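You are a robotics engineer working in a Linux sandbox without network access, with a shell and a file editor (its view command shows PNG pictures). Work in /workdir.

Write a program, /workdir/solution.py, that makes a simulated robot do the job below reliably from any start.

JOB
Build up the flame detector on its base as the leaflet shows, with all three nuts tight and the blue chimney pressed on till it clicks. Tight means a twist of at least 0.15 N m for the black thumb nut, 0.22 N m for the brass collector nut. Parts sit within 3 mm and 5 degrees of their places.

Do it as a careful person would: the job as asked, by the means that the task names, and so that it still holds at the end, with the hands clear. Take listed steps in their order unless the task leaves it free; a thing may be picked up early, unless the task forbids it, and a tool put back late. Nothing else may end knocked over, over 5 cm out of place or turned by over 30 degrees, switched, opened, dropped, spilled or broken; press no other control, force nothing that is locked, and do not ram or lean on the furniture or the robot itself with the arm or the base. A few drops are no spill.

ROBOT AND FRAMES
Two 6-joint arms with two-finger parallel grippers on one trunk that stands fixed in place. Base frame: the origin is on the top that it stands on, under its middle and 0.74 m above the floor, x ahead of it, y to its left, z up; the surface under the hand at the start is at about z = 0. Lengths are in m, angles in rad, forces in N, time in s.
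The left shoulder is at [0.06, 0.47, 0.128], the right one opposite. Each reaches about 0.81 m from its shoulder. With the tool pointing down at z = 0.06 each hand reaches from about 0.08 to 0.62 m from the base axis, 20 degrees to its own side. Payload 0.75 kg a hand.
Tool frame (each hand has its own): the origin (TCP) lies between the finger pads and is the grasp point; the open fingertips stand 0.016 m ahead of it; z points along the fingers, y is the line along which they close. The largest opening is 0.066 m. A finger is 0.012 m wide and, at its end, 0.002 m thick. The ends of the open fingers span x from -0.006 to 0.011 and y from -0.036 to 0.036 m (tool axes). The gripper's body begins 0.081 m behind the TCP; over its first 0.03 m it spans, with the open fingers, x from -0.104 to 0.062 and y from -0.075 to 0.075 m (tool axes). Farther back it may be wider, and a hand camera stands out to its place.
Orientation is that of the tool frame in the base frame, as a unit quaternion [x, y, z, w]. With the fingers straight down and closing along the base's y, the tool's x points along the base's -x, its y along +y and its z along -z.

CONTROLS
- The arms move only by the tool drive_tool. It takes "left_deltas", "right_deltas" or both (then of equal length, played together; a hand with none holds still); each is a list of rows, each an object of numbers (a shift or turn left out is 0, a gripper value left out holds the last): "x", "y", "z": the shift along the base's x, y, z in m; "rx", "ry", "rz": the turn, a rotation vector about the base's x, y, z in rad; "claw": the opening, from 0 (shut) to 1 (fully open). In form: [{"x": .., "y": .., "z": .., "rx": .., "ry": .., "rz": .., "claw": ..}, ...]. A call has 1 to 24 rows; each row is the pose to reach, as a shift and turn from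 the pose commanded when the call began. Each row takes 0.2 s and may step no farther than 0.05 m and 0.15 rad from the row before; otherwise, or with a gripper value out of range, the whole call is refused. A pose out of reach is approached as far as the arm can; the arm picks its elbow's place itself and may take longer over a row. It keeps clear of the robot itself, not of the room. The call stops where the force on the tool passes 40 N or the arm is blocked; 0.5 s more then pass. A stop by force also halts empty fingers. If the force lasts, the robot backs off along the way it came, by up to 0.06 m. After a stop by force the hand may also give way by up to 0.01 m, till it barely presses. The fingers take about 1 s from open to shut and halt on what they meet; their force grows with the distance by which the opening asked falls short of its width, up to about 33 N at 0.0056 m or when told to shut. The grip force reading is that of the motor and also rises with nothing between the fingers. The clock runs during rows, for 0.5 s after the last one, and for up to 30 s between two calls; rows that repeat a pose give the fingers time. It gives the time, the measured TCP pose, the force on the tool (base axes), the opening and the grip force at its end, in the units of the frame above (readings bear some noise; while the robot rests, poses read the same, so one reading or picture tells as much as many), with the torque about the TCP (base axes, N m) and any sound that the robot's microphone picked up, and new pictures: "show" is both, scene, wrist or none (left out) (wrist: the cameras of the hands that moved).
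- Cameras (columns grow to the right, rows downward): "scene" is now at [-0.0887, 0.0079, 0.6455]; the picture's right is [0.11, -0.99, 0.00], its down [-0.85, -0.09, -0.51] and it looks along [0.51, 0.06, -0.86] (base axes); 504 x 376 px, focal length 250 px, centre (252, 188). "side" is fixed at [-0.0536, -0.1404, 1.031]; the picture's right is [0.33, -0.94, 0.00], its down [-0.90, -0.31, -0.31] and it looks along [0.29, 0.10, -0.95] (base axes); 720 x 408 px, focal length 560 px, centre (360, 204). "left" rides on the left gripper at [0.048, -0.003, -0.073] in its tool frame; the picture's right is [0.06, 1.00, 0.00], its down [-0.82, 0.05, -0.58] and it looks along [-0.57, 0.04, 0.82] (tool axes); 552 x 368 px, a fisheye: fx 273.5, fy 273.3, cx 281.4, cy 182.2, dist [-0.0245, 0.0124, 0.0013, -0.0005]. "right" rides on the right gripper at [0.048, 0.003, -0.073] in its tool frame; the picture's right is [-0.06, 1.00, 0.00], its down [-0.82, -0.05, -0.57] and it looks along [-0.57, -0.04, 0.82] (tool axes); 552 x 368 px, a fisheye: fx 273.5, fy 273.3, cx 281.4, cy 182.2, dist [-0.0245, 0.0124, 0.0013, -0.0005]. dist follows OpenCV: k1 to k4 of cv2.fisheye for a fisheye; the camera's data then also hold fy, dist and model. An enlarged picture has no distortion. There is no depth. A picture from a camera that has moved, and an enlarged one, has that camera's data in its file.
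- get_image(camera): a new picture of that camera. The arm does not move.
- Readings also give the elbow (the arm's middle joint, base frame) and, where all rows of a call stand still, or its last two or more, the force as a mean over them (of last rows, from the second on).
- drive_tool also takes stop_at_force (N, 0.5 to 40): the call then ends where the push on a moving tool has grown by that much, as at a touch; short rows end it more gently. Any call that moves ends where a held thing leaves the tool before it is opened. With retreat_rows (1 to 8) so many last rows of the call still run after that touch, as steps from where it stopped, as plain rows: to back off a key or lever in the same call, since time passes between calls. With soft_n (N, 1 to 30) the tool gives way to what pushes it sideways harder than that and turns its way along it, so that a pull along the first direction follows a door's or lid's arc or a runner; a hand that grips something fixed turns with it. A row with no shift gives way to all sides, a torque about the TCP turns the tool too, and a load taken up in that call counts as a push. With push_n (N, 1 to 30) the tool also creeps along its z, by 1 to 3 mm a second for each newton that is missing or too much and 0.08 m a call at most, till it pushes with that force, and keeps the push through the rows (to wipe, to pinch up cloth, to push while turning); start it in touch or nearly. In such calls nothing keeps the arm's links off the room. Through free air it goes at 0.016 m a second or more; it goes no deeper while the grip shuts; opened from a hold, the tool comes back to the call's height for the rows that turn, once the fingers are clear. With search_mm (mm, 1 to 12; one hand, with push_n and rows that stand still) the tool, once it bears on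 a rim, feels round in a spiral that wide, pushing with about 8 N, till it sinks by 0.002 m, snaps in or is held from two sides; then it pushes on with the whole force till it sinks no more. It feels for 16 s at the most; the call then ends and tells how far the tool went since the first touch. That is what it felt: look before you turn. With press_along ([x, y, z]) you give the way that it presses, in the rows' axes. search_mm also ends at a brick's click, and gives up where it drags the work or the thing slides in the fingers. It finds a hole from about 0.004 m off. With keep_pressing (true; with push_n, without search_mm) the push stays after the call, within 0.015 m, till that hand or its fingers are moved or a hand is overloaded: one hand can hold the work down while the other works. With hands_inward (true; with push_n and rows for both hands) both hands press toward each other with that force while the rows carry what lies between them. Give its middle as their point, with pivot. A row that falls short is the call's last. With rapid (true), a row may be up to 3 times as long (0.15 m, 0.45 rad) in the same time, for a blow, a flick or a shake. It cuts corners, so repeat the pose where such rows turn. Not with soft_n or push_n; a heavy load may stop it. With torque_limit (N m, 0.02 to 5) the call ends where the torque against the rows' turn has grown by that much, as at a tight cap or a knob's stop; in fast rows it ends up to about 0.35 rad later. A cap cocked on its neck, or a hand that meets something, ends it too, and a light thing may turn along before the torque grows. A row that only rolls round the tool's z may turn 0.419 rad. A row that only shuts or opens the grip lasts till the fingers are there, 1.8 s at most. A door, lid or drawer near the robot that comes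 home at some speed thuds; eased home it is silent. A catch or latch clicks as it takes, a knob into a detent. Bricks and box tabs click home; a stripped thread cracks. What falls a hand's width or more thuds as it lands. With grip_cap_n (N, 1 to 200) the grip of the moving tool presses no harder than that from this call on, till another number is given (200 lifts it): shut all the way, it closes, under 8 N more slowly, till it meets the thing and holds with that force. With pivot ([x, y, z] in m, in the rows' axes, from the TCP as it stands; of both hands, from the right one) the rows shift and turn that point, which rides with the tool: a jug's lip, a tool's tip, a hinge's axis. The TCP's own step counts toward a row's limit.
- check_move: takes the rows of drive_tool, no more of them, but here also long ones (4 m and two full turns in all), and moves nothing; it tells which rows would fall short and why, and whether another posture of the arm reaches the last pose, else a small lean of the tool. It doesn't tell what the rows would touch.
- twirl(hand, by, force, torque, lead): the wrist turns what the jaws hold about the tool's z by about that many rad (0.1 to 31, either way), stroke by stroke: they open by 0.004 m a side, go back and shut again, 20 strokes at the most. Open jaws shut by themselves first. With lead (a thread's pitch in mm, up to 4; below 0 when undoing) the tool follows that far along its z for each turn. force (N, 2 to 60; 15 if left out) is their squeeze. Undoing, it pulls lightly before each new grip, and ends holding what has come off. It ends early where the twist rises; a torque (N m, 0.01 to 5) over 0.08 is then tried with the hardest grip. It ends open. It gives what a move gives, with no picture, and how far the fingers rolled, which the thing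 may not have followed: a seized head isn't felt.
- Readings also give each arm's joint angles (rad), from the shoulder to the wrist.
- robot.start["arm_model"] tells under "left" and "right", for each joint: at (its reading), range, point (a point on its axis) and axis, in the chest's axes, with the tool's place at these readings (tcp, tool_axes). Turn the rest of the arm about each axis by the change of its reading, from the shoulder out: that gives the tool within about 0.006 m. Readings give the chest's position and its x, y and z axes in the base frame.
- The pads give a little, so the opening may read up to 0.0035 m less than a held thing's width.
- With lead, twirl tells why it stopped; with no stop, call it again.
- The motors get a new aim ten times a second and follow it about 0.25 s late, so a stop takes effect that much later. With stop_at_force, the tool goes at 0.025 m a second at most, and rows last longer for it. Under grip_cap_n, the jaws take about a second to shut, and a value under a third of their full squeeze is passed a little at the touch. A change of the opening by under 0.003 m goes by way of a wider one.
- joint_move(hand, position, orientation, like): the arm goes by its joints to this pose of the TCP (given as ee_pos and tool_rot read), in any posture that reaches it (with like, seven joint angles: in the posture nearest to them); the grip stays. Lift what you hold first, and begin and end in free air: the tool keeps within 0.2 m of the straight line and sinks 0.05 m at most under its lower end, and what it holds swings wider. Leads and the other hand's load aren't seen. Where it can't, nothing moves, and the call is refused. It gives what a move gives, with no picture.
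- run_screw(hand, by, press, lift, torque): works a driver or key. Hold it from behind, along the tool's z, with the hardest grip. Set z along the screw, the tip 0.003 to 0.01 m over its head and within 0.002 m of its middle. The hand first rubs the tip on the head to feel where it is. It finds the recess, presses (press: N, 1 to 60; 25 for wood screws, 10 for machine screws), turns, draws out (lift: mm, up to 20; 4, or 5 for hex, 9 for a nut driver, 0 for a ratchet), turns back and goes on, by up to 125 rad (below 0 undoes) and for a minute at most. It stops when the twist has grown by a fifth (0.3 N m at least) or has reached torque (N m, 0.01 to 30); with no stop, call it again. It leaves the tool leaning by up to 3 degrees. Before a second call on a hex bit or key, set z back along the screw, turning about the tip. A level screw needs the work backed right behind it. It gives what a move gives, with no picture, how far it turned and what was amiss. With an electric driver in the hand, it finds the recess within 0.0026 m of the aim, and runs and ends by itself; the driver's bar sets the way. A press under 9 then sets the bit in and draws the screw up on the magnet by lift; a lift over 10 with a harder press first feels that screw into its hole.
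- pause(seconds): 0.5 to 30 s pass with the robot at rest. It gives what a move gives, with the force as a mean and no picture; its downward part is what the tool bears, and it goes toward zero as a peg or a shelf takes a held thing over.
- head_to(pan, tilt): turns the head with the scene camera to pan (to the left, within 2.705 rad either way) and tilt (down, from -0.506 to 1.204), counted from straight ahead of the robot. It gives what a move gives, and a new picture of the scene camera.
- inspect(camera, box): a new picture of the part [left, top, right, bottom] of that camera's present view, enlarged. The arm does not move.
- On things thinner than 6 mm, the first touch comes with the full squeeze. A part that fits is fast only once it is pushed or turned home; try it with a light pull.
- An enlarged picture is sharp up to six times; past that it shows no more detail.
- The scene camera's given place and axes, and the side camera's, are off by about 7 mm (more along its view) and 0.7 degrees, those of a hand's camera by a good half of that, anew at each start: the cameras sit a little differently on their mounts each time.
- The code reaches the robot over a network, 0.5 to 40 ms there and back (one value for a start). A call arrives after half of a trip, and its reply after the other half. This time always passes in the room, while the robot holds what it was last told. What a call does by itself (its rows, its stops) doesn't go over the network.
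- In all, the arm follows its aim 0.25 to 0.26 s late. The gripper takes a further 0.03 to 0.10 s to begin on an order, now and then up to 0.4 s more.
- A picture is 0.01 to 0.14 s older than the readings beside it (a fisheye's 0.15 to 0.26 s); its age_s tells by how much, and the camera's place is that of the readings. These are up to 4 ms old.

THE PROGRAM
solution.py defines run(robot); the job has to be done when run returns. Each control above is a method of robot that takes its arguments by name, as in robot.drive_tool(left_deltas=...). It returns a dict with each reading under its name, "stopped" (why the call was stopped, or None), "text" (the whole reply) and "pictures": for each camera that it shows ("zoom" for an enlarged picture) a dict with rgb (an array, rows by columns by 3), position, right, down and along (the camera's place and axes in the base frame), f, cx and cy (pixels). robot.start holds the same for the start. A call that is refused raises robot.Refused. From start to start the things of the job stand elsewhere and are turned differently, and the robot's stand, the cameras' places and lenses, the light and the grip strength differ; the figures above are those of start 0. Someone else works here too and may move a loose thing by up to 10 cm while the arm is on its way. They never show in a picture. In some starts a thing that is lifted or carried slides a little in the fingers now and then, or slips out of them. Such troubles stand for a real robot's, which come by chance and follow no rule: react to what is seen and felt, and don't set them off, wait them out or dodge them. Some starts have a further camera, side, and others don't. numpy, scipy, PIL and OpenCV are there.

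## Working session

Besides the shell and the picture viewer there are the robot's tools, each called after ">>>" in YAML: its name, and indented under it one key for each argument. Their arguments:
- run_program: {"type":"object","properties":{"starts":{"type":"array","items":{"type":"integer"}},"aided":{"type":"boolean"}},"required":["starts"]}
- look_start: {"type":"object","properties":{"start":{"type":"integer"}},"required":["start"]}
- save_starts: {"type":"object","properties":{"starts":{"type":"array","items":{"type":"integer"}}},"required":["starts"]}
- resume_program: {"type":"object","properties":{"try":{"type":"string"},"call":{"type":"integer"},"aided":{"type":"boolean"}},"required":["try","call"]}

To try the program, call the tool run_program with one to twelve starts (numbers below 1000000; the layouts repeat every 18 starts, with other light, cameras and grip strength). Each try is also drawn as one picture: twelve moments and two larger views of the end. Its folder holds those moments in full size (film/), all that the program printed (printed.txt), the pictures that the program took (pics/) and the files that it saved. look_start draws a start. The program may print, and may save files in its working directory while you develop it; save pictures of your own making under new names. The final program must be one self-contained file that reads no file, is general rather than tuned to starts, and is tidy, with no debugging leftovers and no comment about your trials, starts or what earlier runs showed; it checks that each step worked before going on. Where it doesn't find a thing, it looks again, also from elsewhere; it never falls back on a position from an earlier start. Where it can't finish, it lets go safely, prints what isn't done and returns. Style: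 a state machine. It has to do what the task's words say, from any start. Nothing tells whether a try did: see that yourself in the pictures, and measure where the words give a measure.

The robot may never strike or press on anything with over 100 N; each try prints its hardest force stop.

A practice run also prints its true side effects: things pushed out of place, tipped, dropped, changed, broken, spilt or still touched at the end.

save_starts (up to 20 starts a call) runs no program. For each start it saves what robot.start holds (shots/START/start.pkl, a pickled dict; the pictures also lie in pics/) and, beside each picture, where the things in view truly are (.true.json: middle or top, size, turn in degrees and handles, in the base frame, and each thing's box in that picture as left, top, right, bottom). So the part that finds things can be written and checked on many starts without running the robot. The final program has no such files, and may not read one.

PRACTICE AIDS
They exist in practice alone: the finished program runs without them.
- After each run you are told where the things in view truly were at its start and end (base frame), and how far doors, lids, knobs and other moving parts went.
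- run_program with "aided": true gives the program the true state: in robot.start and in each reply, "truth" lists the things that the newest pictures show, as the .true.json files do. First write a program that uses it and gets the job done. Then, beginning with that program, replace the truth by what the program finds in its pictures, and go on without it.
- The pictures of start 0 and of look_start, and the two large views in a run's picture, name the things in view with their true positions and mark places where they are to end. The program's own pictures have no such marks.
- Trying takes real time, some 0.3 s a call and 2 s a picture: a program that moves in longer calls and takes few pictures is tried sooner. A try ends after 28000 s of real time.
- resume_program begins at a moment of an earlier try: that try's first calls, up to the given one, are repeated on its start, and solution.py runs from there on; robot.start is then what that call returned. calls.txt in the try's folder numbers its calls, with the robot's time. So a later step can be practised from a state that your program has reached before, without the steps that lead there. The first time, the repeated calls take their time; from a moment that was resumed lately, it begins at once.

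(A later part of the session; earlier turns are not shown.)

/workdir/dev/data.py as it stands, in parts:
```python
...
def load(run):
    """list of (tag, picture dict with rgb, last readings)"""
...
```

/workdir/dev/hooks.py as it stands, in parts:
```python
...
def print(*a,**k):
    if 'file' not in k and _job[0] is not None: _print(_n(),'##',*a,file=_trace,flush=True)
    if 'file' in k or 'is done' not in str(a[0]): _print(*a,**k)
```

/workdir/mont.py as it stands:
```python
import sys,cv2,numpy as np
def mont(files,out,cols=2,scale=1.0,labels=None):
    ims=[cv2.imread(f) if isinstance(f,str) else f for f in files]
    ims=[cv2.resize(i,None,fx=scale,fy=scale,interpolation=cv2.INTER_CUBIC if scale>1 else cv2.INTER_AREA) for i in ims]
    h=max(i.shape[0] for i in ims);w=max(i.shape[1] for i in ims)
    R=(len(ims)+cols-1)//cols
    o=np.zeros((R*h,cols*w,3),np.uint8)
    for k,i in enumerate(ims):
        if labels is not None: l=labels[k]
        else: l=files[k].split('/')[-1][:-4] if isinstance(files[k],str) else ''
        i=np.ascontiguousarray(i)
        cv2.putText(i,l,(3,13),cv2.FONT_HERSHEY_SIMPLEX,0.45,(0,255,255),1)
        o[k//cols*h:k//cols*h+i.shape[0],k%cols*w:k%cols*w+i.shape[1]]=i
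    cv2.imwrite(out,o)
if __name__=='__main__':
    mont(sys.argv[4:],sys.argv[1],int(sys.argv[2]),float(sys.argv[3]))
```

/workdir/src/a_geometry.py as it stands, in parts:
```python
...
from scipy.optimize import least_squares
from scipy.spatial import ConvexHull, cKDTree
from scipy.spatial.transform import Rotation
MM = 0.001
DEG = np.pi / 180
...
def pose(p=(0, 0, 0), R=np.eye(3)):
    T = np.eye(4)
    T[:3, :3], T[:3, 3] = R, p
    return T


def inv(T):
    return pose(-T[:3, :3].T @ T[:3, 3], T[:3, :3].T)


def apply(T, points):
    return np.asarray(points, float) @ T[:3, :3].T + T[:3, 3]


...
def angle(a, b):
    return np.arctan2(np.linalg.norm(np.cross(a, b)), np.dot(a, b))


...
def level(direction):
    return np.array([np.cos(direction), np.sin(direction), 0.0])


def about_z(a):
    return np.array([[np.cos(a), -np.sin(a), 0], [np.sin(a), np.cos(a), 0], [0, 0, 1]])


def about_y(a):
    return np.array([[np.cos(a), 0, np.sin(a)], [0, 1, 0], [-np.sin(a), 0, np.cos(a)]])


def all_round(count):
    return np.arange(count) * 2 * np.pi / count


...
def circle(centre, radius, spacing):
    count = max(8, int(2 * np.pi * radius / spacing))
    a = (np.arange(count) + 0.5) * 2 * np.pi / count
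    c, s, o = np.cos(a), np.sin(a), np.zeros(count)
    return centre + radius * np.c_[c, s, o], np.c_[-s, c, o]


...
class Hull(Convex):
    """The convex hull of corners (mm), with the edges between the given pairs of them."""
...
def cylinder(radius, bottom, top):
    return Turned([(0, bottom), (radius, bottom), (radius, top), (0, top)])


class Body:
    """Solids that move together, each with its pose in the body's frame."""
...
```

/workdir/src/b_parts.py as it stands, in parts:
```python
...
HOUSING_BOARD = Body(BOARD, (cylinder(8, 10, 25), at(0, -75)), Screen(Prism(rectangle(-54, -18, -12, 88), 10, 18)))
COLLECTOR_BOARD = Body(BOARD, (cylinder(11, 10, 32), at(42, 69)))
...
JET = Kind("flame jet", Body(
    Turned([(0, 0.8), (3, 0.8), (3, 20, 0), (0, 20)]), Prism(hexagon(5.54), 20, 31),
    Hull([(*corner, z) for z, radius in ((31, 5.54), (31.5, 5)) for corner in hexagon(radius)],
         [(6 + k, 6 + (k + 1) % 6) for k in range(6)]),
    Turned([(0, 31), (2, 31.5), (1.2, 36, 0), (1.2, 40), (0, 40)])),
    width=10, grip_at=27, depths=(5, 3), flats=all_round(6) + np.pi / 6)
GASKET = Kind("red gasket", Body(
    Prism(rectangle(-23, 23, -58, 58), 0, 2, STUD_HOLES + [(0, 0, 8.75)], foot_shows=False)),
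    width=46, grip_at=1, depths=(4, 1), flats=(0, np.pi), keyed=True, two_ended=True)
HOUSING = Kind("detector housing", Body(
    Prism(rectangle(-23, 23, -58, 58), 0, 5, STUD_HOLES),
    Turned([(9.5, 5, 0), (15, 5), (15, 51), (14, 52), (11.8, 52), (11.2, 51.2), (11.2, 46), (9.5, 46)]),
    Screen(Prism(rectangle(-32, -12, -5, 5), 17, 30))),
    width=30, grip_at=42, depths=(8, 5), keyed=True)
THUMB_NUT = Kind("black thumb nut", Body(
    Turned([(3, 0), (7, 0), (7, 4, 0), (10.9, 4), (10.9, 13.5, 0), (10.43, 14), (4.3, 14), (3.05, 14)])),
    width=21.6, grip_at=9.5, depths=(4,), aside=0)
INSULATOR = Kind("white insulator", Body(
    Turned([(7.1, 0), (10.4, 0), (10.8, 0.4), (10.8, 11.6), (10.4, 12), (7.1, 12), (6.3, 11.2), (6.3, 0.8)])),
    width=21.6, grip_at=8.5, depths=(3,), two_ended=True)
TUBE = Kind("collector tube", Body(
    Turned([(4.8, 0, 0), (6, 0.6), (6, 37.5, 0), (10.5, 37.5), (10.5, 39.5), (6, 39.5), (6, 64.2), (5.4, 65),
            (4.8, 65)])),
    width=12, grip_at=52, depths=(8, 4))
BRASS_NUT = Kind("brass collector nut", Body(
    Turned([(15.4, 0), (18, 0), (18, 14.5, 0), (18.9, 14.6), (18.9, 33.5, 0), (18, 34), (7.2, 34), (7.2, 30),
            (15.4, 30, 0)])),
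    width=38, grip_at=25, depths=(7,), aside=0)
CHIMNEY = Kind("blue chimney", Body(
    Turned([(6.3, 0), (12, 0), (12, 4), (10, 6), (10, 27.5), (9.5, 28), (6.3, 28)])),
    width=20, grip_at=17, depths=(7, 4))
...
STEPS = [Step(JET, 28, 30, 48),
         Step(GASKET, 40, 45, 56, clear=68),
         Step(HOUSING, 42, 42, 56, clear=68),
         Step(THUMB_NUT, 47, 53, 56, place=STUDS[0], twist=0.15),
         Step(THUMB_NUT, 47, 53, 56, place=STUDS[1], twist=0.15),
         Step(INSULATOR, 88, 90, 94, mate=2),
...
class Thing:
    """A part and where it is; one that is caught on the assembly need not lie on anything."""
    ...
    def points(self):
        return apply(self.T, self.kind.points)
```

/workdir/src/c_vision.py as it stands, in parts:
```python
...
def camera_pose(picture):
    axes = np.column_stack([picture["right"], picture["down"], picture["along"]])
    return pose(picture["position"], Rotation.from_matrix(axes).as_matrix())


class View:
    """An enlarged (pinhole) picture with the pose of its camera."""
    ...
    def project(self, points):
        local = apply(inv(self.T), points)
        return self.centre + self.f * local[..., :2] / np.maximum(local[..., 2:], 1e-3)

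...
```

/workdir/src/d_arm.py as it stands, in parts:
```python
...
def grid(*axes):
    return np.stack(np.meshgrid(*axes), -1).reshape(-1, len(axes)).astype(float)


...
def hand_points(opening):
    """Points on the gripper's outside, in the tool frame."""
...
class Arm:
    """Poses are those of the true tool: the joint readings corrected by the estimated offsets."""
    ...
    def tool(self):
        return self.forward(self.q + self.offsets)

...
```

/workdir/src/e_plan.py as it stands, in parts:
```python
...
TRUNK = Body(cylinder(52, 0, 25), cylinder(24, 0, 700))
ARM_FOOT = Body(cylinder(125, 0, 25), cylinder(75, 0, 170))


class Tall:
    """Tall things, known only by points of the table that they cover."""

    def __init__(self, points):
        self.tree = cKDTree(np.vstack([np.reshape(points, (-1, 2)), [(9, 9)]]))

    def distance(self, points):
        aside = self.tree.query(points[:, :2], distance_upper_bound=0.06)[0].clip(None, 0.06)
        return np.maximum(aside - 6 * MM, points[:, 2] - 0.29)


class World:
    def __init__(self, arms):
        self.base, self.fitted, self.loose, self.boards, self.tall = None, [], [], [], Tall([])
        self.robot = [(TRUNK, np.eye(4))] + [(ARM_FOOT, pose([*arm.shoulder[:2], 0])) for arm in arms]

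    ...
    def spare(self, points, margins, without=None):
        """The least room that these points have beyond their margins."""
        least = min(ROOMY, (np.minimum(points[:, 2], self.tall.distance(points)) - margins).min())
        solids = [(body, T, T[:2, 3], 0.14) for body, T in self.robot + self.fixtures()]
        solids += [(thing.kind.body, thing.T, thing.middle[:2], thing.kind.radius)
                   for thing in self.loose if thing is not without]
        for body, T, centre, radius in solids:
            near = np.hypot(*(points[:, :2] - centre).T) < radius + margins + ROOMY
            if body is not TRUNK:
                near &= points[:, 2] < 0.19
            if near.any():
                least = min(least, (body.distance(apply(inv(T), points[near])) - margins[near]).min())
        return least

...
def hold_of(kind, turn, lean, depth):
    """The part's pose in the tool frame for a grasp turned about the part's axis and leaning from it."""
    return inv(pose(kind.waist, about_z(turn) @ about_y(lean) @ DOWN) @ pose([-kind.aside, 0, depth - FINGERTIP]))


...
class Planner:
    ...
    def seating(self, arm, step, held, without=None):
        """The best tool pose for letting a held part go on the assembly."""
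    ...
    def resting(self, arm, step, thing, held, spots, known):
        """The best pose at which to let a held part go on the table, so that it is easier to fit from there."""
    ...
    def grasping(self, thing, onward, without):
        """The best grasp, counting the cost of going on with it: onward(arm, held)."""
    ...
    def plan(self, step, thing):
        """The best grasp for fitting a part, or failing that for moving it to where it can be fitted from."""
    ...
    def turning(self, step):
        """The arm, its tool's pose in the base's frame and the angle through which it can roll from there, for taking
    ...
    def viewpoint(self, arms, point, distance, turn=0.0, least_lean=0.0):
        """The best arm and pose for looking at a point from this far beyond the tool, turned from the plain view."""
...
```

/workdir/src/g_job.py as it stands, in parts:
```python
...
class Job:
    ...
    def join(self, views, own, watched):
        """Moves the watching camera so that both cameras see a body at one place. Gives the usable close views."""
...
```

View /workdir/start0/pics/000_scene.png

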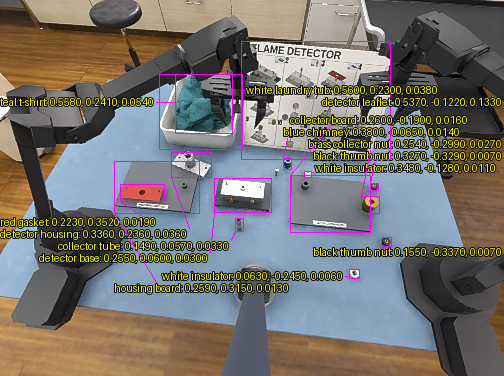

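```bash
cd /workdir; ls shots/3 shots/3/pics; cat shots/3/pics/*scene*.true.json | python3 -c "
import json,sys
d=json.load(sys.stdin)
for t in (d if isinstance(d,list) else d['things']): print({k:v for k,v in t.items() if k!='box'})
"; python3 - <<'E'
import pickle
s=pickle.load(open('/workdir/shots/3/start.pkl','rb'))
print(s.keys())
E
```

```text
shots/3:
pics
start.pkl

shots/3/pics:
000_left.json
000_left.png
000_left.true.json
000_right.json
000_right.png
000_right.true.json
000_scene.json
000_scene.png
000_scene.true.json
000_side.json
000_side.png
000_side.true.json
{'name': 'flame jet', 'centre': [0.32, 0.282, 0.02], 'size': [0.01, 0.01, 0.04], 'yaw': -34.0, 'tilt': 0, 'foot_top_z': [0.0, 0.04]}
{'name': 'red gasket', 'centre': [0.174, 0.313, 0.019], 'size': [0.116, 0.046, 0.002], 'yaw': -90.0, 'tilt': 0, 'foot_top_z': [0.018, 0.02]}
{'name': 'detector housing', 'centre': [0.1, 0.109, 0.026], 'size': [0.116, 0.05, 0.052], 'yaw': 99.0, 'tilt': 0, 'foot_top_z': [0.0, 0.052]}
{'name': 'white insulator', 'centre': [0.01, -0.218, 0.006], 'size': [0.022, 0.022, 0.012], 'yaw': 75.0, 'tilt': 0, 'foot_top_z': [0.0, 0.012]}
{'name': 'collector tube', 'centre': [0.319, -0.142, 0.033], 'size': [0.021, 0.021, 0.065], 'yaw': 85.0, 'tilt': 0, 'foot_top_z': [0.0, 0.065]}
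{'name': 'white insulator', 'centre': [0.323, -0.313, 0.006], 'size': [0.022, 0.022, 0.012], 'yaw': 161.0, 'tilt': 0, 'foot_top_z': [0.0, 0.012]}
{'name': 'black thumb nut', 'centre': [0.251, -0.231, 0.017], 'size': [0.022, 0.022, 0.014], 'yaw': 49.0, 'tilt': 0, 'foot_top_z': [0.01, 0.024]}
{'name': 'black thumb nut', 'centre': [0.275, -0.361, 0.007], 'size': [0.022, 0.022, 0.014], 'yaw': -82.0, 'tilt': 0, 'foot_top_z': [0.0, 0.014]}
{'name': 'brass collector nut', 'centre': [0.16, -0.265, 0.027], 'size': [0.038, 0.038, 0.034], 'yaw': -33.0, 'tilt': 0, 'foot_top_z': [0.01, 0.044]}
{'name': 'blue chimney', 'centre': [0.171, -0.378, 0.014], 'size': [0.024, 0.024, 0.028], 'yaw': 84.0, 'tilt': 0, 'foot_top_z': [0.0, 0.028]}
{'name': 'detector leaflet', 'centre': [0.463, -0.191, 0.133], 'size': [0.42, 0.193, 0.265], 'yaw': -87.0, 'tilt': 0, 'foot_top_z': [0.0, 0.265]}
{'name': 'detector base', 'centre': [0.205, 0.01, 0.03], 'size': [0.16, 0.09, 0.06], 'yaw': -90.0, 'tilt': 0, 'foot_top_z': [0.0, 0.06]}
{'name': 'collector board', 'centre': [0.21, -0.24, 0.016], 'size': [0.22, 0.16, 0.032], 'yaw': -90.0, 'tilt': 0, 'foot_top_z': [0.0, 0.032]}
{'name': 'teal t-shirt', 'centre': [0.508, 0.191, 0.054], 'corners': [[0.398, 0.156, 0.02], [0.602, 0.112, 0.069], [0.623, 0.268, 0.017], [0.409, 0.261, 0.016]], 'top_z': 0.151}
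{'name': 'housing board', 'centre': [0.21, 0.275, 0.013], 'size': [0.22, 0.16, 0.025], 'yaw': -90.0, 'tilt': 0, 'foot_top_z': [0.0, 0.025]}
{'name': 'white laundry tub', 'centre': [0.51, 0.18, 0.038], 'size': [0.23, 0.28, 0.075], 'yaw': -90.0, 'tilt': 0, 'foot_top_z': [0.0, 0.075]}
dict_keys(['stopped', 'text', 't', 'left_ee_pos', 'left_tool_rot', 'left_contact_force', 'left_ft_torque', 'left_grip_width', 'left_grip_force', 'left_joint angles', 'left_elbow', 'right_ee_pos', 'right_tool_rot', 'right_contact_force', 'right_ft_torque', 'right_grip_width', 'right_grip_force', 'right_joint angles', 'right_elbow', 'chest position', 'chest axes', 'head pan, tilt', 'pictures', 'arm_model'])
```

```bash
cd /workdir; cat > dev/lib.py <<'E'
import glob,pickle,json,time,sys
src=''.join(open(f).read() for f in sorted(glob.glob('/workdir/src/[a-g]_*.py')))
exec(compile(src,'SRC','exec'))
open('/tmp/SRC.py','w').write(src)
import linecache; linecache.cache['SRC']=(len(src),None,src.splitlines(True),'SRC')
np.set_printoptions(precision=1,suppress=True,linewidth=250)
KINDS={k.name:k for k in (JET,GASKET,HOUSING,THUMB_NUT,INSULATOR,TUBE,BRASS_NUT,CHIMNEY)}
class Fake:
    def __init__(s,n): s.start=pickle.load(open(f'/workdir/shots/{n}/start.pkl','rb'))
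def truth_of(n):
    out={}
    for f in glob.glob(f'/workdir/shots/{n}/pics/*.true.json'):
        d=json.load(open(f))
        for t in (d if isinstance(d,list) else d['things']): out[t['name'],tuple(t.get('centre',()))]=t
    return list(out.values())
def world_of(truth,arms,rng=None):
    w=World(arms); tall=[]
    for t in truth:
        c=np.array(t['centre']); R=about_z((t.get('yaw',0)+90)*DEG)
        if t['name']=='detector base': w.base=pose([*c[:2],0.004],R)
        elif t['name'] in KINDS:
            k=KINDS[t['name']]
            if t['tilt']>2: R=about_z(rng.uniform(0,6.3))@about_y(t['tilt']*DEG) if not k.keyed else R@about_y(t['tilt']*DEG)
            w.loose.append(Thing(k,pose(c-R@k.middle,R)))
        elif 'board' in t['name']: w.boards.append((HOUSING_BOARD if 'housing' in t['name'] else COLLECTOR_BOARD,pose([*c[:2],0],R)))
        elif t['name'] in('detector leaflet','white laundry tub'):
            a,b=t['size'][1]/2,t['size'][0]/2
            tall.append((grid(np.arange(-a,a,0.01),np.arange(-b,b,0.01),[0])@R.T+c)[:,:2])
    w.tall=Tall(np.vstack(tall)); return w
E
cat > dev/t_plan.py <<'E'
exec(open('/workdir/dev/lib.py').read())
for n in map(int,sys.argv[1:]):
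    r=Fake(n); arms=[Arm(r,s) for s in('left','right')]; w=world_of(truth_of(n),arms,np.random.default_rng(n)); P=Planner(w,arms)
    print('layout',n,'base',w.base[:2,3]/MM,len(w.loose))
    for step in STEPS:
        t0=time.process_time()
        plans=[(*P.plan(step,t),t) for t in w.loose if t.kind is step.kind]
        if not plans: print('   ',step.kind.name,'not in truth'); w.fitted.append(Thing(step.kind,step.seat)); continue
        c,g,t=min(plans,key=lambda p:p[0]); t1=time.process_time()
        s='%-20s at %s tilt %3.0f cost %.1f'%(step.kind.name,(t.middle/MM).round().astype(int),angle(t.T[:3,2],Z)/DEG,c)
        if g:
            sc,T=P.seating(g.arm,step,g.held,t)
            s+=' %s lean %.0f toollean %.0f open %.0f seat %.1f'%(g.arm.side[0],angle(g.held[:3,2],-Z)/DEG,angle(g.tool(t.T)[:3,2],-Z)/DEG,g.opening/MM,sc)
            vc,v=P.viewpoint([g.arm],t.middle,0.04+min(t.kind.radius,0.035)); s+=' view %.1f'%vc
        w.loose.remove(t)
        if step.twist or step.clicks:
            tc,(a,T,span)=P.turning(step); s+=' turn %.1f %s %.0f'%(tc,a.side[0],span/DEG)
        print('   ',s,'cpu %.1f %.1f'%(t1-t0,time.process_time()-t1))
        w.fitted.append(Thing(step.kind,step.seat))
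E
timeout 500 python3 dev/t_plan.py 3 0 7
```

```text
layout 3 base [205.  10.] 10
    flame jet            at [320 282  20] tilt   0 cost 2.2 l lean 24 toollean 24 open 25 seat 1.3 view 1.6 cpu 1.1 0.1
    red gasket           at [174 313  19] tilt   0 cost 1.5 l lean 0 toollean 0 open 61 seat 0.5 view 0.0 cpu 0.1 0.0
    detector housing     at [100 109  26] tilt   0 cost 0.2 l lean 0 toollean 0 open 45 seat 0.1 view 0.1 cpu 0.4 0.0
    black thumb nut      at [ 251 -231   17] tilt   0 cost 0.2 r lean 0 toollean 0 open 37 seat 0.0 view 0.1 turn 1.5 l 70 cpu 0.6 0.4
    black thumb nut      at [ 275 -361    7] tilt   0 cost 1.1 r lean 12 toollean 12 open 37 seat 0.1 view 0.7 turn 1.5 l 70 cpu 0.6 0.4
    white insulator      at [  10 -218    6] tilt   0 cost 2.0 r lean 0 toollean 0 open 37 seat 1.8 view 0.0 cpu 1.7 0.1
    collector tube       at [ 319 -142   33] tilt   0 cost 2.4 r lean 36 toollean 36 open 27 seat 1.3 view 1.9 cpu 1.6 0.1
    white insulator      at [ 323 -313    6] tilt   0 cost 2.2 r lean 24 toollean 24 open 37 seat 0.6 view 2.1 cpu 0.4 0.0
    brass collector nut  at [ 160 -265   27] tilt   0 cost 0.0 r lean 0 toollean 0 open 53 seat 0.0 view 0.0 turn 0.7 l 150 cpu 0.1 0.4
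    blue chimney         at [ 171 -378   14] tilt   0 cost 0.5 r lean 12 toollean 12 open 35 seat 0.2 view 1.2 turn 0.0 l 0 cpu 0.2 0.3
layout 0 base [255.  60.] 10
    flame jet            at [338 -33  20] tilt   0 cost 1.3 r lean 12 toollean 12 open 25 seat 0.9 view 0.5 cpu 0.8 0.0
    red gasket           at [223 352  19] tilt   0 cost 1.5 l lean 0 toollean 0 open 61 seat 0.5 view 0.0 cpu 0.1 0.0
    detector housing     at [336 236  36] tilt   0 cost 0.6 l lean 12 toollean 12 open 45 seat 0.2 view 1.2 cpu 0.3 0.0
    black thumb nut      at [ 327 -329    7] tilt   0 cost 0.3 r lean 0 toollean 0 open 37 seat 0.0 view 0.1 turn 1.5 l 70 cpu 0.3 0.2
    black thumb nut      at [ 155 -337    7] tilt   0 cost 3.5 r lean 24 toollean 24 open 37 seat 0.9 view 0.3 turn 1.5 l 70 cpu 0.4 0.2
    white insulator      at [  63 -245    6] tilt   0 cost 3.3 r lean 12 toollean 12 open 37 seat 2.8 view 0.0 cpu 0.7 0.0
    collector tube       at [149  57  33] tilt   0 cost 0.0 l lean 0 toollean 0 open 27 seat 0.0 view 0.0 cpu 0.1 0.0
    white insulator      at [ 348 -128   11] tilt  40 cost inf cpu 0.3 0.0
    brass collector nut  at [ 254 -299   27] tilt   0 cost 0.3 r lean 12 toollean 12 open 53 seat 0.1 view 0.0 turn 0.7 l 150 cpu 0.1 0.2
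    blue chimney         at [380 -65  14] tilt   0 cost 2.8 r lean 36 toollean 36 open 35 seat 1.4 view 1.8 turn 0.0 l 0 cpu 1.1 0.3
layout 7 base [255.  60.] 10
    flame jet            at [145 227  20] tilt   0 cost 0.4 l lean 0 toollean 0 open 25 seat 0.4 view 0.0 cpu 0.3 0.0
    red gasket           at [234 357  19] tilt   0 cost 1.5 l lean 0 toollean 0 open 61 seat 0.5 view 0.0 cpu 0.1 0.0
    detector housing     at [338 227  36] tilt   9 cost 0.9 l lean 0 toollean 9 open 45 seat 0.0 view 1.2 cpu 0.3 0.0
    black thumb nut      at [306 -81  17] tilt   0 cost 0.2 r lean 0 toollean 0 open 37 seat 0.0 view 0.0 turn 1.5 l 70 cpu 0.6 0.2
    black thumb nut      at [ 367 -199    7] tilt   0 cost 4.0 r lean 24 toollean 24 open 37 seat 3.2 view 1.5 turn 1.5 l 70 cpu 0.5 0.3
    white insulator      at [ 386 -127    6] tilt   0 cost 3.4 r lean 12 toollean 12 open 37 seat 2.8 view 1.7 cpu 1.1 0.0
    collector tube       at [ 163 -133   12] tilt 101 cost 9.8 r lean 75 toollean 26 open 27 seat 5.4 view 0.0 cpu 0.2 0.0
    white insulator      at [ 348 -241   11] tilt  39 cost 7.8 r lean 48 toollean 14 open 31 seat 2.3 view 0.7 cpu 0.2 0.0
    brass collector nut  at [ 182 -278   27] tilt   0 cost 0.3 r lean 12 toollean 12 open 53 seat 0.1 view 0.0 turn 0.7 l 150 cpu 0.2 0.3
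    blue chimney         at [349  30  14] tilt   0 cost 0.0 l lean 0 toollean 0 open 35 seat 0.0 view 0.5 turn 0.0 l 0 cpu 0.2 0.2
```

```bash
cd /workdir; (timeout 550 python3 dev/t_plan.py 1 2 4 5 6 8 9 > /tmp/p1.txt 2>&1 &) ; timeout 550 python3 dev/t_plan.py 10 11 12 13 14 15 16 17 > /tmp/p2.txt 2>&1; sleep 5; cat /tmp/p1.txt /tmp/p2.txt | awk '/^layout/{print;next} {for(i=1;i<=NF;i++) if($i=="cost" && ($(i+1)=="inf" || $(i+1)+0>4.5)) print; if(/not in|Error|Trace/)print}'
```

```text
layout 1 base [255. -40.] 10
layout 2 base [255.  60.] 10
    black thumb nut      at [388   4   7] tilt   0 cost inf turn 1.5 l 80 cpu 3.2 0.4
layout 4 base [255.  60.] 10
    black thumb nut      at [ 349 -320   11] tilt  90 cost inf turn 1.5 l 70 cpu 0.6 0.4
layout 5 base [255. -40.] 10
    black thumb nut      at [376 -83   7] tilt   0 cost inf turn 1.5 r 70 cpu 3.2 0.4
    white insulator      at [369 -40   6] tilt   0 cost inf cpu 3.9 0.0
layout 6 base [255.  10.] 10
    blue chimney         at [ 240 -389   11] tilt  95 cost 6.6 r lean 60 toollean 35 open 35 seat 3.4 view 0.0 turn 0.0 l 0 cpu 0.3 0.3
layout 8 base [255.  60.] 10
    black thumb nut      at [392  17   7] tilt   0 cost inf turn 1.5 l 70 cpu 3.1 0.4
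    brass collector nut  at [375 -84  19] tilt  90 cost inf turn 0.7 l 150 cpu 1.0 0.4
layout 9 base [205.  10.] 10
    black thumb nut      at [312 104   7] tilt   0 cost 5.2 l lean 24 toollean 24 open 37 seat 0.8 view 2.6 turn 1.5 l 70 cpu 1.7 0.6
    white insulator      at [ 298 -257   11] tilt  40 cost 6.3 r lean 48 toollean 8 open 37 seat 2.3 view 0.7 cpu 0.4 0.0
layout 10 base [255. -40.] 10
    brass collector nut  at [380  22  17] tilt   0 cost inf turn 0.7 r 150 cpu 3.8 0.4
layout 11 base [255.  60.] 10
layout 12 base [255.  60.] 10
layout 13 base [255.  60.] 10
    black thumb nut      at [304 -63  11] tilt  90 cost inf turn 1.5 l 70 cpu 1.4 0.3
layout 14 base [255.  60.] 10
    black thumb nut      at [366 122   7] tilt   0 cost inf turn 1.5 l 70 cpu 3.5 0.4
    blue chimney         at [229 -43  11] tilt  95 cost 6.2 r lean 60 toollean 35 open 35 seat 3.5 view 0.0 turn 0.0 l 0 cpu 1.2 0.4
layout 15 base [255. -40.] 10
    brass collector nut  at [ 148 -323   18] tilt  90 cost 9.4 r lean 90 toollean 0 open 53 seat 8.2 view 0.0 turn 0.7 r 150 cpu 0.1 0.4
layout 16 base [255.  60.] 10
    white insulator      at [ 135 -364    6] tilt   0 cost inf cpu 1.1 0.0
layout 17 base [255.  60.] 10
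```

```bash
cd /workdir; python3 - <<'E'
exec(open('/workdir/dev/lib.py').read())
for n in range(18):
    T=truth_of(n); s=''
    for t in T:
        if t['name'] not in KINDS and 'board' not in t['name']:
            s+=' | %s %s %s %s'%(t['name'][-7:],(np.array(t['centre'])/MM).astype(int)[:2],t.get('yaw',''),t.get('top_z',''))
    print(n,s)
E
python3 mont.py /tmp/m.png 2 1.4 shots/2/pics/000_scene.png shots/5/pics/000_scene.png shots/8/pics/000_scene.png shots/14/pics/000_scene.png
```

```text
0  | or base [255  60] -90.0  | leaflet [ 537 -122] -92.0  | t-shirt [558 241]  0.151 | dry tub [560 230] -90.0 
1  | or base [255 -40] -90.0  | t-shirt [558 140]  0.151 | leaflet [ 570 -237] -99.0  | dry tub [560 130] -90.0 
2  | or base [255  60] -90.0  | leaflet [ 546 -159] -83.0  | t-shirt [558 241]  0.151 | dry tub [560 230] -90.0 
3  | leaflet [ 463 -191] -87.0  | or base [204  10] -90.0  | t-shirt [508 191]  0.151 | dry tub [510 180] -90.0 
4  | or base [255  60] -90.0  | leaflet [ 527 -178] -101.0  | t-shirt [558 241]  0.151 | dry tub [560 230] -90.0 
5  | or base [255 -40] -90.0  | t-shirt [558 140]  0.151 | leaflet [ 532 -248] -88.0  | dry tub [560 130] -90.0 
6  | or base [255  10] -90.0  | t-shirt [558 191]  0.151 | leaflet [ 554 -199] -100.0  | dry tub [560 180] -90.0 
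7  | or base [255  60] -90.0  | t-shirt [558 241]  0.151 | leaflet [ 555 -160] -101.0  | dry tub [560 230] -90.0 
8  | or base [255  60] -90.0  | leaflet [ 532 -131] -86.0  | t-shirt [558 241]  0.151 | dry tub [560 230] -90.0 
9  | t-shirt [508 191]  0.151 | or base [204  10] -90.0  | dry tub [510 180] -90.0  | leaflet [ 512 -180] -90.0 
10  | or base [255 -40] -90.0  | leaflet [ 528 -254] -93.0  | t-shirt [558 140]  0.151 | dry tub [560 130] -90.0 
11  | or base [255  60] -90.0  | leaflet [ 522 -163] -100.0  | t-shirt [558 241]  0.151 | dry tub [560 230] -90.0 
12  | or base [255  60] -90.0  | leaflet [ 538 -153] -80.0  | t-shirt [558 241]  0.151 | dry tub [560 230] -90.0 
13  | or base [255  60] -90.0  | leaflet [ 541 -171] -95.0  | t-shirt [558 241]  0.151 | dry tub [560 230] -90.0 
14  | or base [255  60] -90.0  | t-shirt [558 241]  0.151 | dry tub [560 230] -90.0  | leaflet [ 539 -176] -80.0 
15  | or base [255 -40] -90.0  | leaflet [ 543 -264] -105.0  | t-shirt [558 140]  0.151 | dry tub [560 130] -90.0 
16  | or base [255  60] -90.0  | leaflet [ 527 -131] -82.0  | t-shirt [558 241]  0.151 | dry tub [560 230] -90.0 
17  | or base [255  60] -90.0  | leaflet [ 557 -152] -94.0  | t-shirt [558 241]  0.151 | dry tub [560 230] -90.0 
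```

View /tmp/m.png

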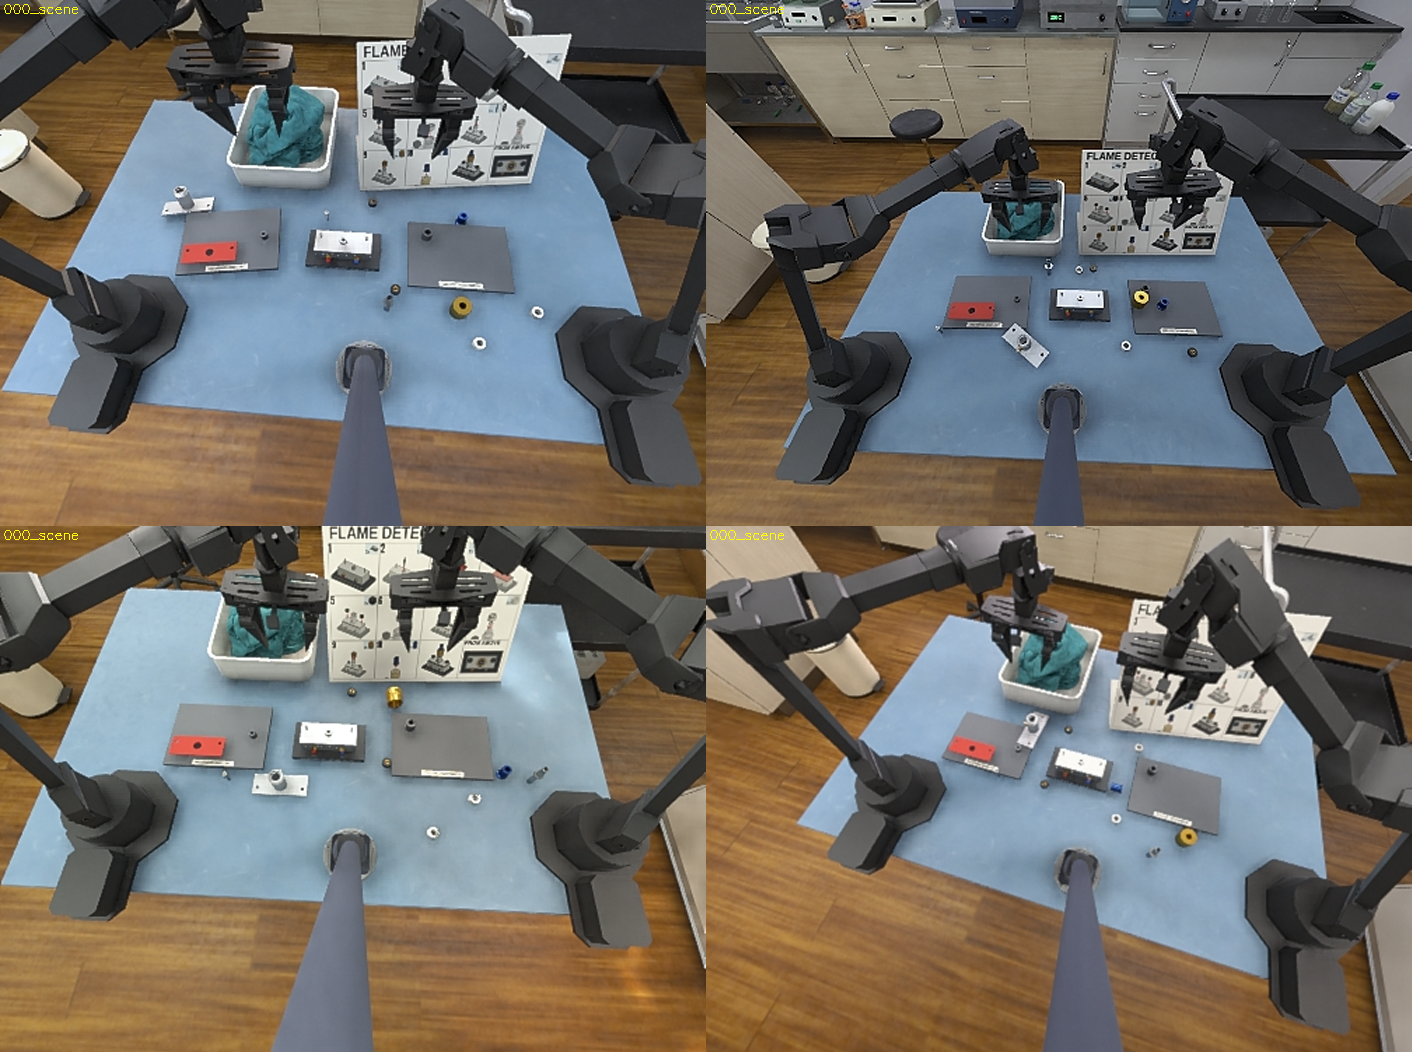

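```bash
cd /workdir; python3 - <<'E'
exec(open('/workdir/dev/lib.py').read())
r=Fake(2); p=r.start['pictures']['scene']; v=View(p,camera_pose(p))
px=np.array([(359,190),(531,183),(572,35),(358,42)])/1.4
def model(x):
    R=about_z(x[2]); c=np.array([x[0],x[1],0]); L,lean=x[3],x[4]
    P=np.array([(0,.21,0),(0,-.21,0),(L*np.sin(lean),-.21,L*np.cos(lean)),(L*np.sin(lean),.21,L*np.cos(lean))])
    return P@R.T+c
s=least_squares(lambda x:np.r_[(v.project(model(x))-px).ravel(),(x[3]*np.cos(x[4])-0.265)*300],[0.45,-0.16,0.1,0.3,0.4])
print(s.x*[1000,1000,57.3,1000,57.3],s.fun)
E
ls runs/005_start0/pics | head -50 | tr '\n' ' '; ls runs
```

```text
[ 462.8 -183.5    7.4  305.7   28.7] [ 1.5  0.2 -2.2  0.5 -0.8  0.5  1.3 -0.1  1. ]
000_left.json 000_left.png 000_right.json 000_right.png 000_scene.json 000_scene.png 000_side.json 000_side.png 004_scene.json 004_scene.png 005_zoom.json 005_zoom.png 006_zoom.json 006_zoom.png 007_zoom.json 007_zoom.png 008_zoom.json 008_zoom.png 009_zoom.json 009_zoom.png 010_zoom.json 010_zoom.png 011_zoom.json 011_zoom.png 012_zoom.json 012_zoom.png 013_zoom.json 013_zoom.png 014_zoom.json 014_zoom.png 015_zoom.json 015_zoom.png 016_zoom.json 016_zoom.png 019_zoom.json 019_zoom.png 022_zoom.json 022_zoom.png 026_zoom.json 026_zoom.png 029_zoom.json 029_zoom.png 033_zoom.json 033_zoom.png 036_zoom.json 036_zoom.png 042_zoom.json 042_zoom.png 044_zoom.json 044_zoom.png 002_start0
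003_start0
004_start0
004_start1
005_start0
005_start4
005_start6
005_start7
005_start8
006_start0
006_start1
006_start11
006_start3
006_start5
006_start9
007_start14
007_start9
008_start14
009_start0
009_start1
009_start21
009_start3
```

```bash
cd /workdir; python3 - <<'E'
import pickle,numpy as np
s=pickle.load(open('/workdir/shots/16/start.pkl','rb'))
m=s['arm_model']['right']
for k in m: print(k,np.round(m[k],3).tolist() if not isinstance(m[k],dict) else m[k])
E
python3 - <<'E'
exec(open('/workdir/dev/lib.py').read())
ims=[]
for n in (16,2):
    r=Fake(n); p=r.start['pictures']['scene']; v=View(p,camera_pose(p))
    xs=np.arange(0.30,-0.12,-0.0007); ys=np.arange(-0.2,-0.68,-0.0007)
    G=np.stack(np.meshgrid(xs,ys,indexing='ij'),-1); P=np.dstack([G,np.zeros(G.shape[:2])])
    px=v.project(P).astype(np.float32); im=cv2.remap(p['rgb'][:,:,::-1].copy(),px[...,0],px[...,1],cv2.INTER_CUBIC)
    c=(int((0.47-0.2)/0.0007),int((0.30-0.06)/0.0007))
    for rr in(0.05,0.075,0.1,0.125): cv2.circle(im,c,int(rr/0.0007),(0,255,0),1)
    ims.append(im)
cv2.imwrite('/tmp/m.png',np.hstack(ims))
E
```

```text
at [1.116, 0.763, 0.0, 0.404, 0.001, 1.991, 1.111]
range [[-3.054, 3.054], [-1.815, 1.222], [0.0, 0.0], [0.035, 3.107], [-3.054, 3.054], [-1.833, 2.199], [-3.054, 3.054]]
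point [[0.06, -0.47, -0.048], [0.06, -0.47, 0.0], [0.06, -0.47, 0.0], [0.17, -0.245, 0.176], [0.251, -0.08, 0.254], [0.291, 0.003, 0.294], [0.29, 0.001, 0.189]]
axis [[0.0, 0.0, 1.0], [-0.898, 0.439, 0.0], [0.0, 0.0, 0.0], [-0.898, 0.439, 0.0], [0.404, 0.826, 0.394], [-0.899, 0.439, 0.001], [-0.008, -0.014, -1.0]]Traceback (most recent call last):
  File "<stdin>", line 4, in <module>
    return _wrapfunc(a, 'round', decimals=decimals, out=out)
    return _wrapit(obj, method, *args, **kwds)
    result = getattr(arr, method)(*args, **kwds)
numpy._core._exceptions._UFuncOutputCastingError: Cannot cast ufunc 'multiply' output from dtype('float64') to dtype('bool') with casting rule 'same_kind'
```

View /tmp/m.png

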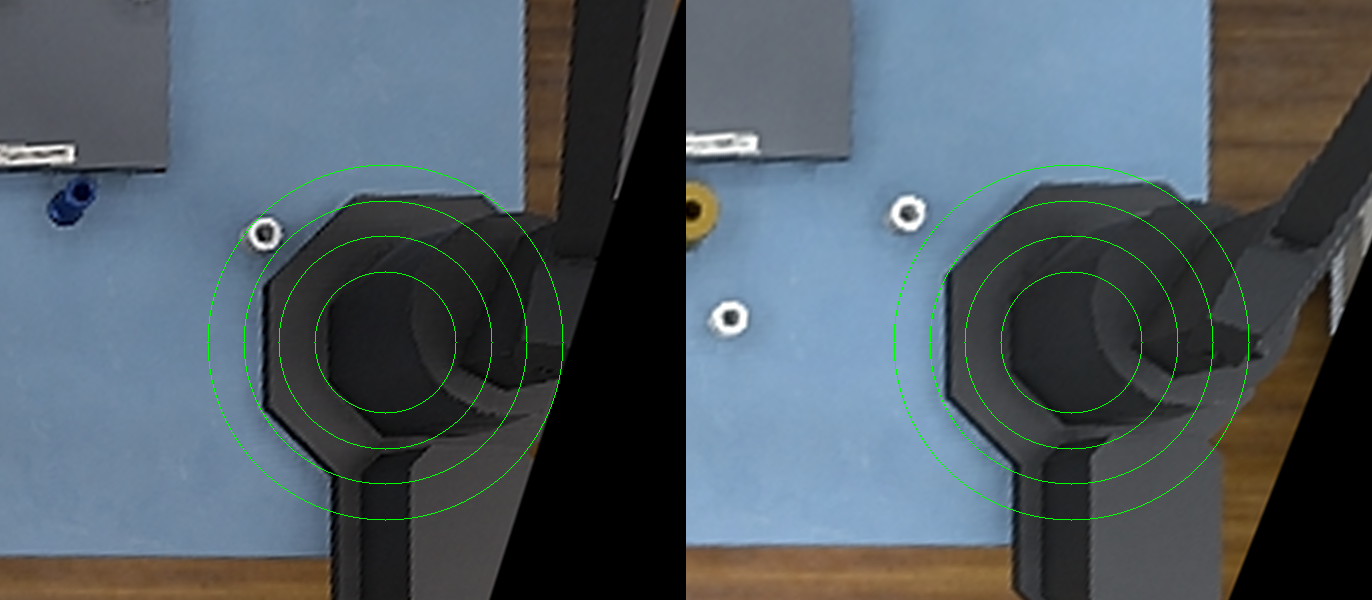

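```bash
cd /workdir; python3 - <<'E'
import re
s=open('src/e_plan.py').read()
s=s.replace('''ARM_FOOT = Body(cylinder(125, 0, 25), cylinder(75, 0, 170))


class Tall:
    """Tall things, known only by points of the table that they cover."""

    def __init__(self, points):
        self.tree = cKDTree(np.vstack([np.reshape(points, (-1, 2)), [(9, 9)]]))

    def distance(self, points):
        aside = self.tree.query(points[:, :2], distance_upper_bound=0.06)[0].clip(None, 0.06)
        return np.maximum(aside - 6 * MM, points[:, 2] - 0.29)
''','''ARM_FOOT = Body(Hull([radius * level(a + np.pi / 8) + z * Z for a in all_round(8) for radius, z in
                      ((110, 0), (110, 8), (66, 28))]), cylinder(60, 0, 170))


class Backdrop:
    """What stands behind the work, known by the line where it begins on the table: it is taken to be both a wall as
    high as the tub and a board that leans back like the leaflet."""

    def __init__(self, ys=(0.0,), xs=(1.0,)):
        self.ys, self.xs = ys, xs

    def distance(self, points):
        beyond, z = points[:, 0] - np.interp(points[:, 1], self.ys, self.xs), points[:, 2]
        wall = np.maximum(-beyond, z - 78 * MM)
        board = np.maximum(z * np.sin(27 * DEG) - beyond * np.cos(27 * DEG), z - 0.27)
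        return np.minimum(wall, board)
''')
s=s.replace("self.base, self.fitted, self.loose, self.boards, self.tall = None, [], [], [], Tall([])","self.base, self.fitted, self.loose, self.boards, self.backdrop = None, [], [], [], Backdrop()")
s=s.replace("self.tall.distance","self.backdrop.distance")
open('src/e_plan.py','w').write(s)
s=open('src/a_geometry.py').read()
s=s.replace("from scipy.spatial import ConvexHull, cKDTree","from scipy.spatial import ConvexHull")
open('src/a_geometry.py','w').write(s)
for f,old in(('dev/lib.py',"w.tall=Tall(np.vstack(tall))"),('dev/aided.py',"w.tall=Tall(np.vstack(tall))")):
    s=open(f).read()
    s=s.replace(old,"P=np.vstack(tall); ys=np.arange(-0.6,0.6,0.005); w.backdrop=Backdrop(ys,[P[abs(P[:,1]-y)<0.012,0].min(initial=1) for y in ys])")
    open(f,'w').write(s)
E
python3 - <<'E'
import pickle
s=pickle.load(open('/workdir/shots/16/start.pkl','rb'))
print({k:v for k,v in s['pictures']['scene'].items() if k!='rgb'})
E
(timeout 550 python3 dev/t_plan.py 0 2 4 5 8 > /tmp/p1.txt 2>&1 &) ; timeout 550 python3 dev/t_plan.py 10 13 14 15 16 > /tmp/p2.txt 2>&1; sleep 5; cat > dev/bad.awk <<'E'
/^layout/{print;next} {for(i=1;i<=NF;i++) if($i=="cost" && ($(i+1)=="inf" || $(i+1)+0>3.5)) print; if(/not in|Error|Trace/)print}
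E
cat /tmp/p1.txt /tmp/p2.txt | awk -f dev/bad.awk
```

```text
{'position': array([-0.0983,  0.0034,  0.6367]), 'right': array([ 0.0556, -0.9985,  0.    ]), 'down': array([-0.9171, -0.0511, -0.3954]), 'along': array([ 0.3948,  0.022 , -0.9185]), 'f': 261.6, 'cx': 252.0, 'cy': 188.0, 'age_s': 0.019}
layout 0 base [255.  60.] 10
    white insulator      at [ 348 -128   11] tilt  40 cost 3.7 r lean 24 toollean 18 open 37 seat 0.7 view 0.0 cpu 0.2 0.0
layout 2 base [255.  60.] 10
layout 4 base [255.  60.] 10
    black thumb nut      at [ 349 -320   11] tilt  90 cost inf turn 1.5 l 70 cpu 0.8 0.4
layout 5 base [255. -40.] 10
layout 8 base [255.  60.] 10
    brass collector nut  at [375 -84  19] tilt  90 cost 6.1 l lean 60 toollean 30 open 53 seat 3.4 view 0.6 turn 0.7 l 150 cpu 0.3 0.4
layout 10 base [255. -40.] 10
layout 13 base [255.  60.] 10
    black thumb nut      at [304 -63  11] tilt  90 cost inf turn 1.5 l 70 cpu 2.0 0.4
layout 14 base [255.  60.] 10
    blue chimney         at [229 -43  11] tilt  95 cost 6.2 r lean 60 toollean 35 open 35 seat 3.5 view 0.0 turn 0.0 l 0 cpu 0.9 0.4
layout 15 base [255. -40.] 10
    brass collector nut  at [ 148 -323   18] tilt  90 cost 9.4 r lean 90 toollean 0 open 53 seat 8.2 view 0.0 turn 0.7 r 150 cpu 0.1 0.4
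layout 16 base [255.  60.] 10
```

```bash
cd /workdir; cat > /tmp/t.py <<'E'
exec(open('/workdir/dev/lib.py').read())
n=4
r=Fake(n); arms=[Arm(r,s) for s in('left','right')]; w=world_of(truth_of(n),arms,np.random.default_rng(n)); P=Planner(w,arms)
for st in STEPS[:3]:
    w.fitted.append(Thing(st.kind,st.seat)); w.loose=[t for t in w.loose if t.kind is not st.kind]
t=[t for t in w.loose if t.kind is THUMB_NUT and t.T[2,2]<0.5][0]; step=STEPS[3]
print(t.T[:3,2]*100,t.middle/MM)
def onward(arm,held):
    spots=P.spots(t)
    a=P.seating(arm,step,held,t)[0]; b=P.resting(arm,step,t,held,spots,{})[0]
    print(arm.side,'lean',round(angle(held[:3,2],-Z)/DEG),held[0,2]>0,a,b,len(spots)); return (np.inf,None)
P.grasping(t,onward,t)
k=THUMB_NUT
for lean in(24,36,48,60,75,90):
  for s in(1,-1):
    held=hold_of(k,0,s*lean*DEG,k.depths[0]); T=inv(held)
    print(lean*s,'upright: room to table',(apply(T,hand_points(0.03))[:,2]).min()/MM, 'self',k.body.distance(apply(inv(held),hand_points(round(k.width+3*MM,3)))).min()/MM)
E
python3 /tmp/t.py
```

```text
[ 94.2 -33.5   0. ] [ 349. -320.   11.]
right lean 90 True inf inf 10
right lean 110 False inf inf 10
right lean 110 True inf inf 10
right lean 130 False inf inf 10
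24 upright: room to table 5.195039540508317 self 1.6010925699401628
-24 upright: room to table 2.429230367592877 self 1.62587847909223
36 upright: room to table 5.323475618832256 self 1.6445862464057135
-36 upright: room to table 1.3265359032434385 self 1.6063829163700856
48 upright: room to table -5.557915458275189 self 1.7438716832622794
-48 upright: room to table 0.5810610405544564 self 1.6194470888871801
60 upright: room to table -34.06664199358161 self 1.8807447911215105
-60 upright: room to table -4.19357503463518 self 1.723868444677791
75 upright: room to table -66.88611473952867 self 1.8914626115290254
-75 upright: room to table -29.68187762172057 self 1.889308233676395
90 upright: room to table -94.50000000000001 self 1.927499698721885
-90 upright: room to table -52.49999999999999 self 1.927499698721885
```

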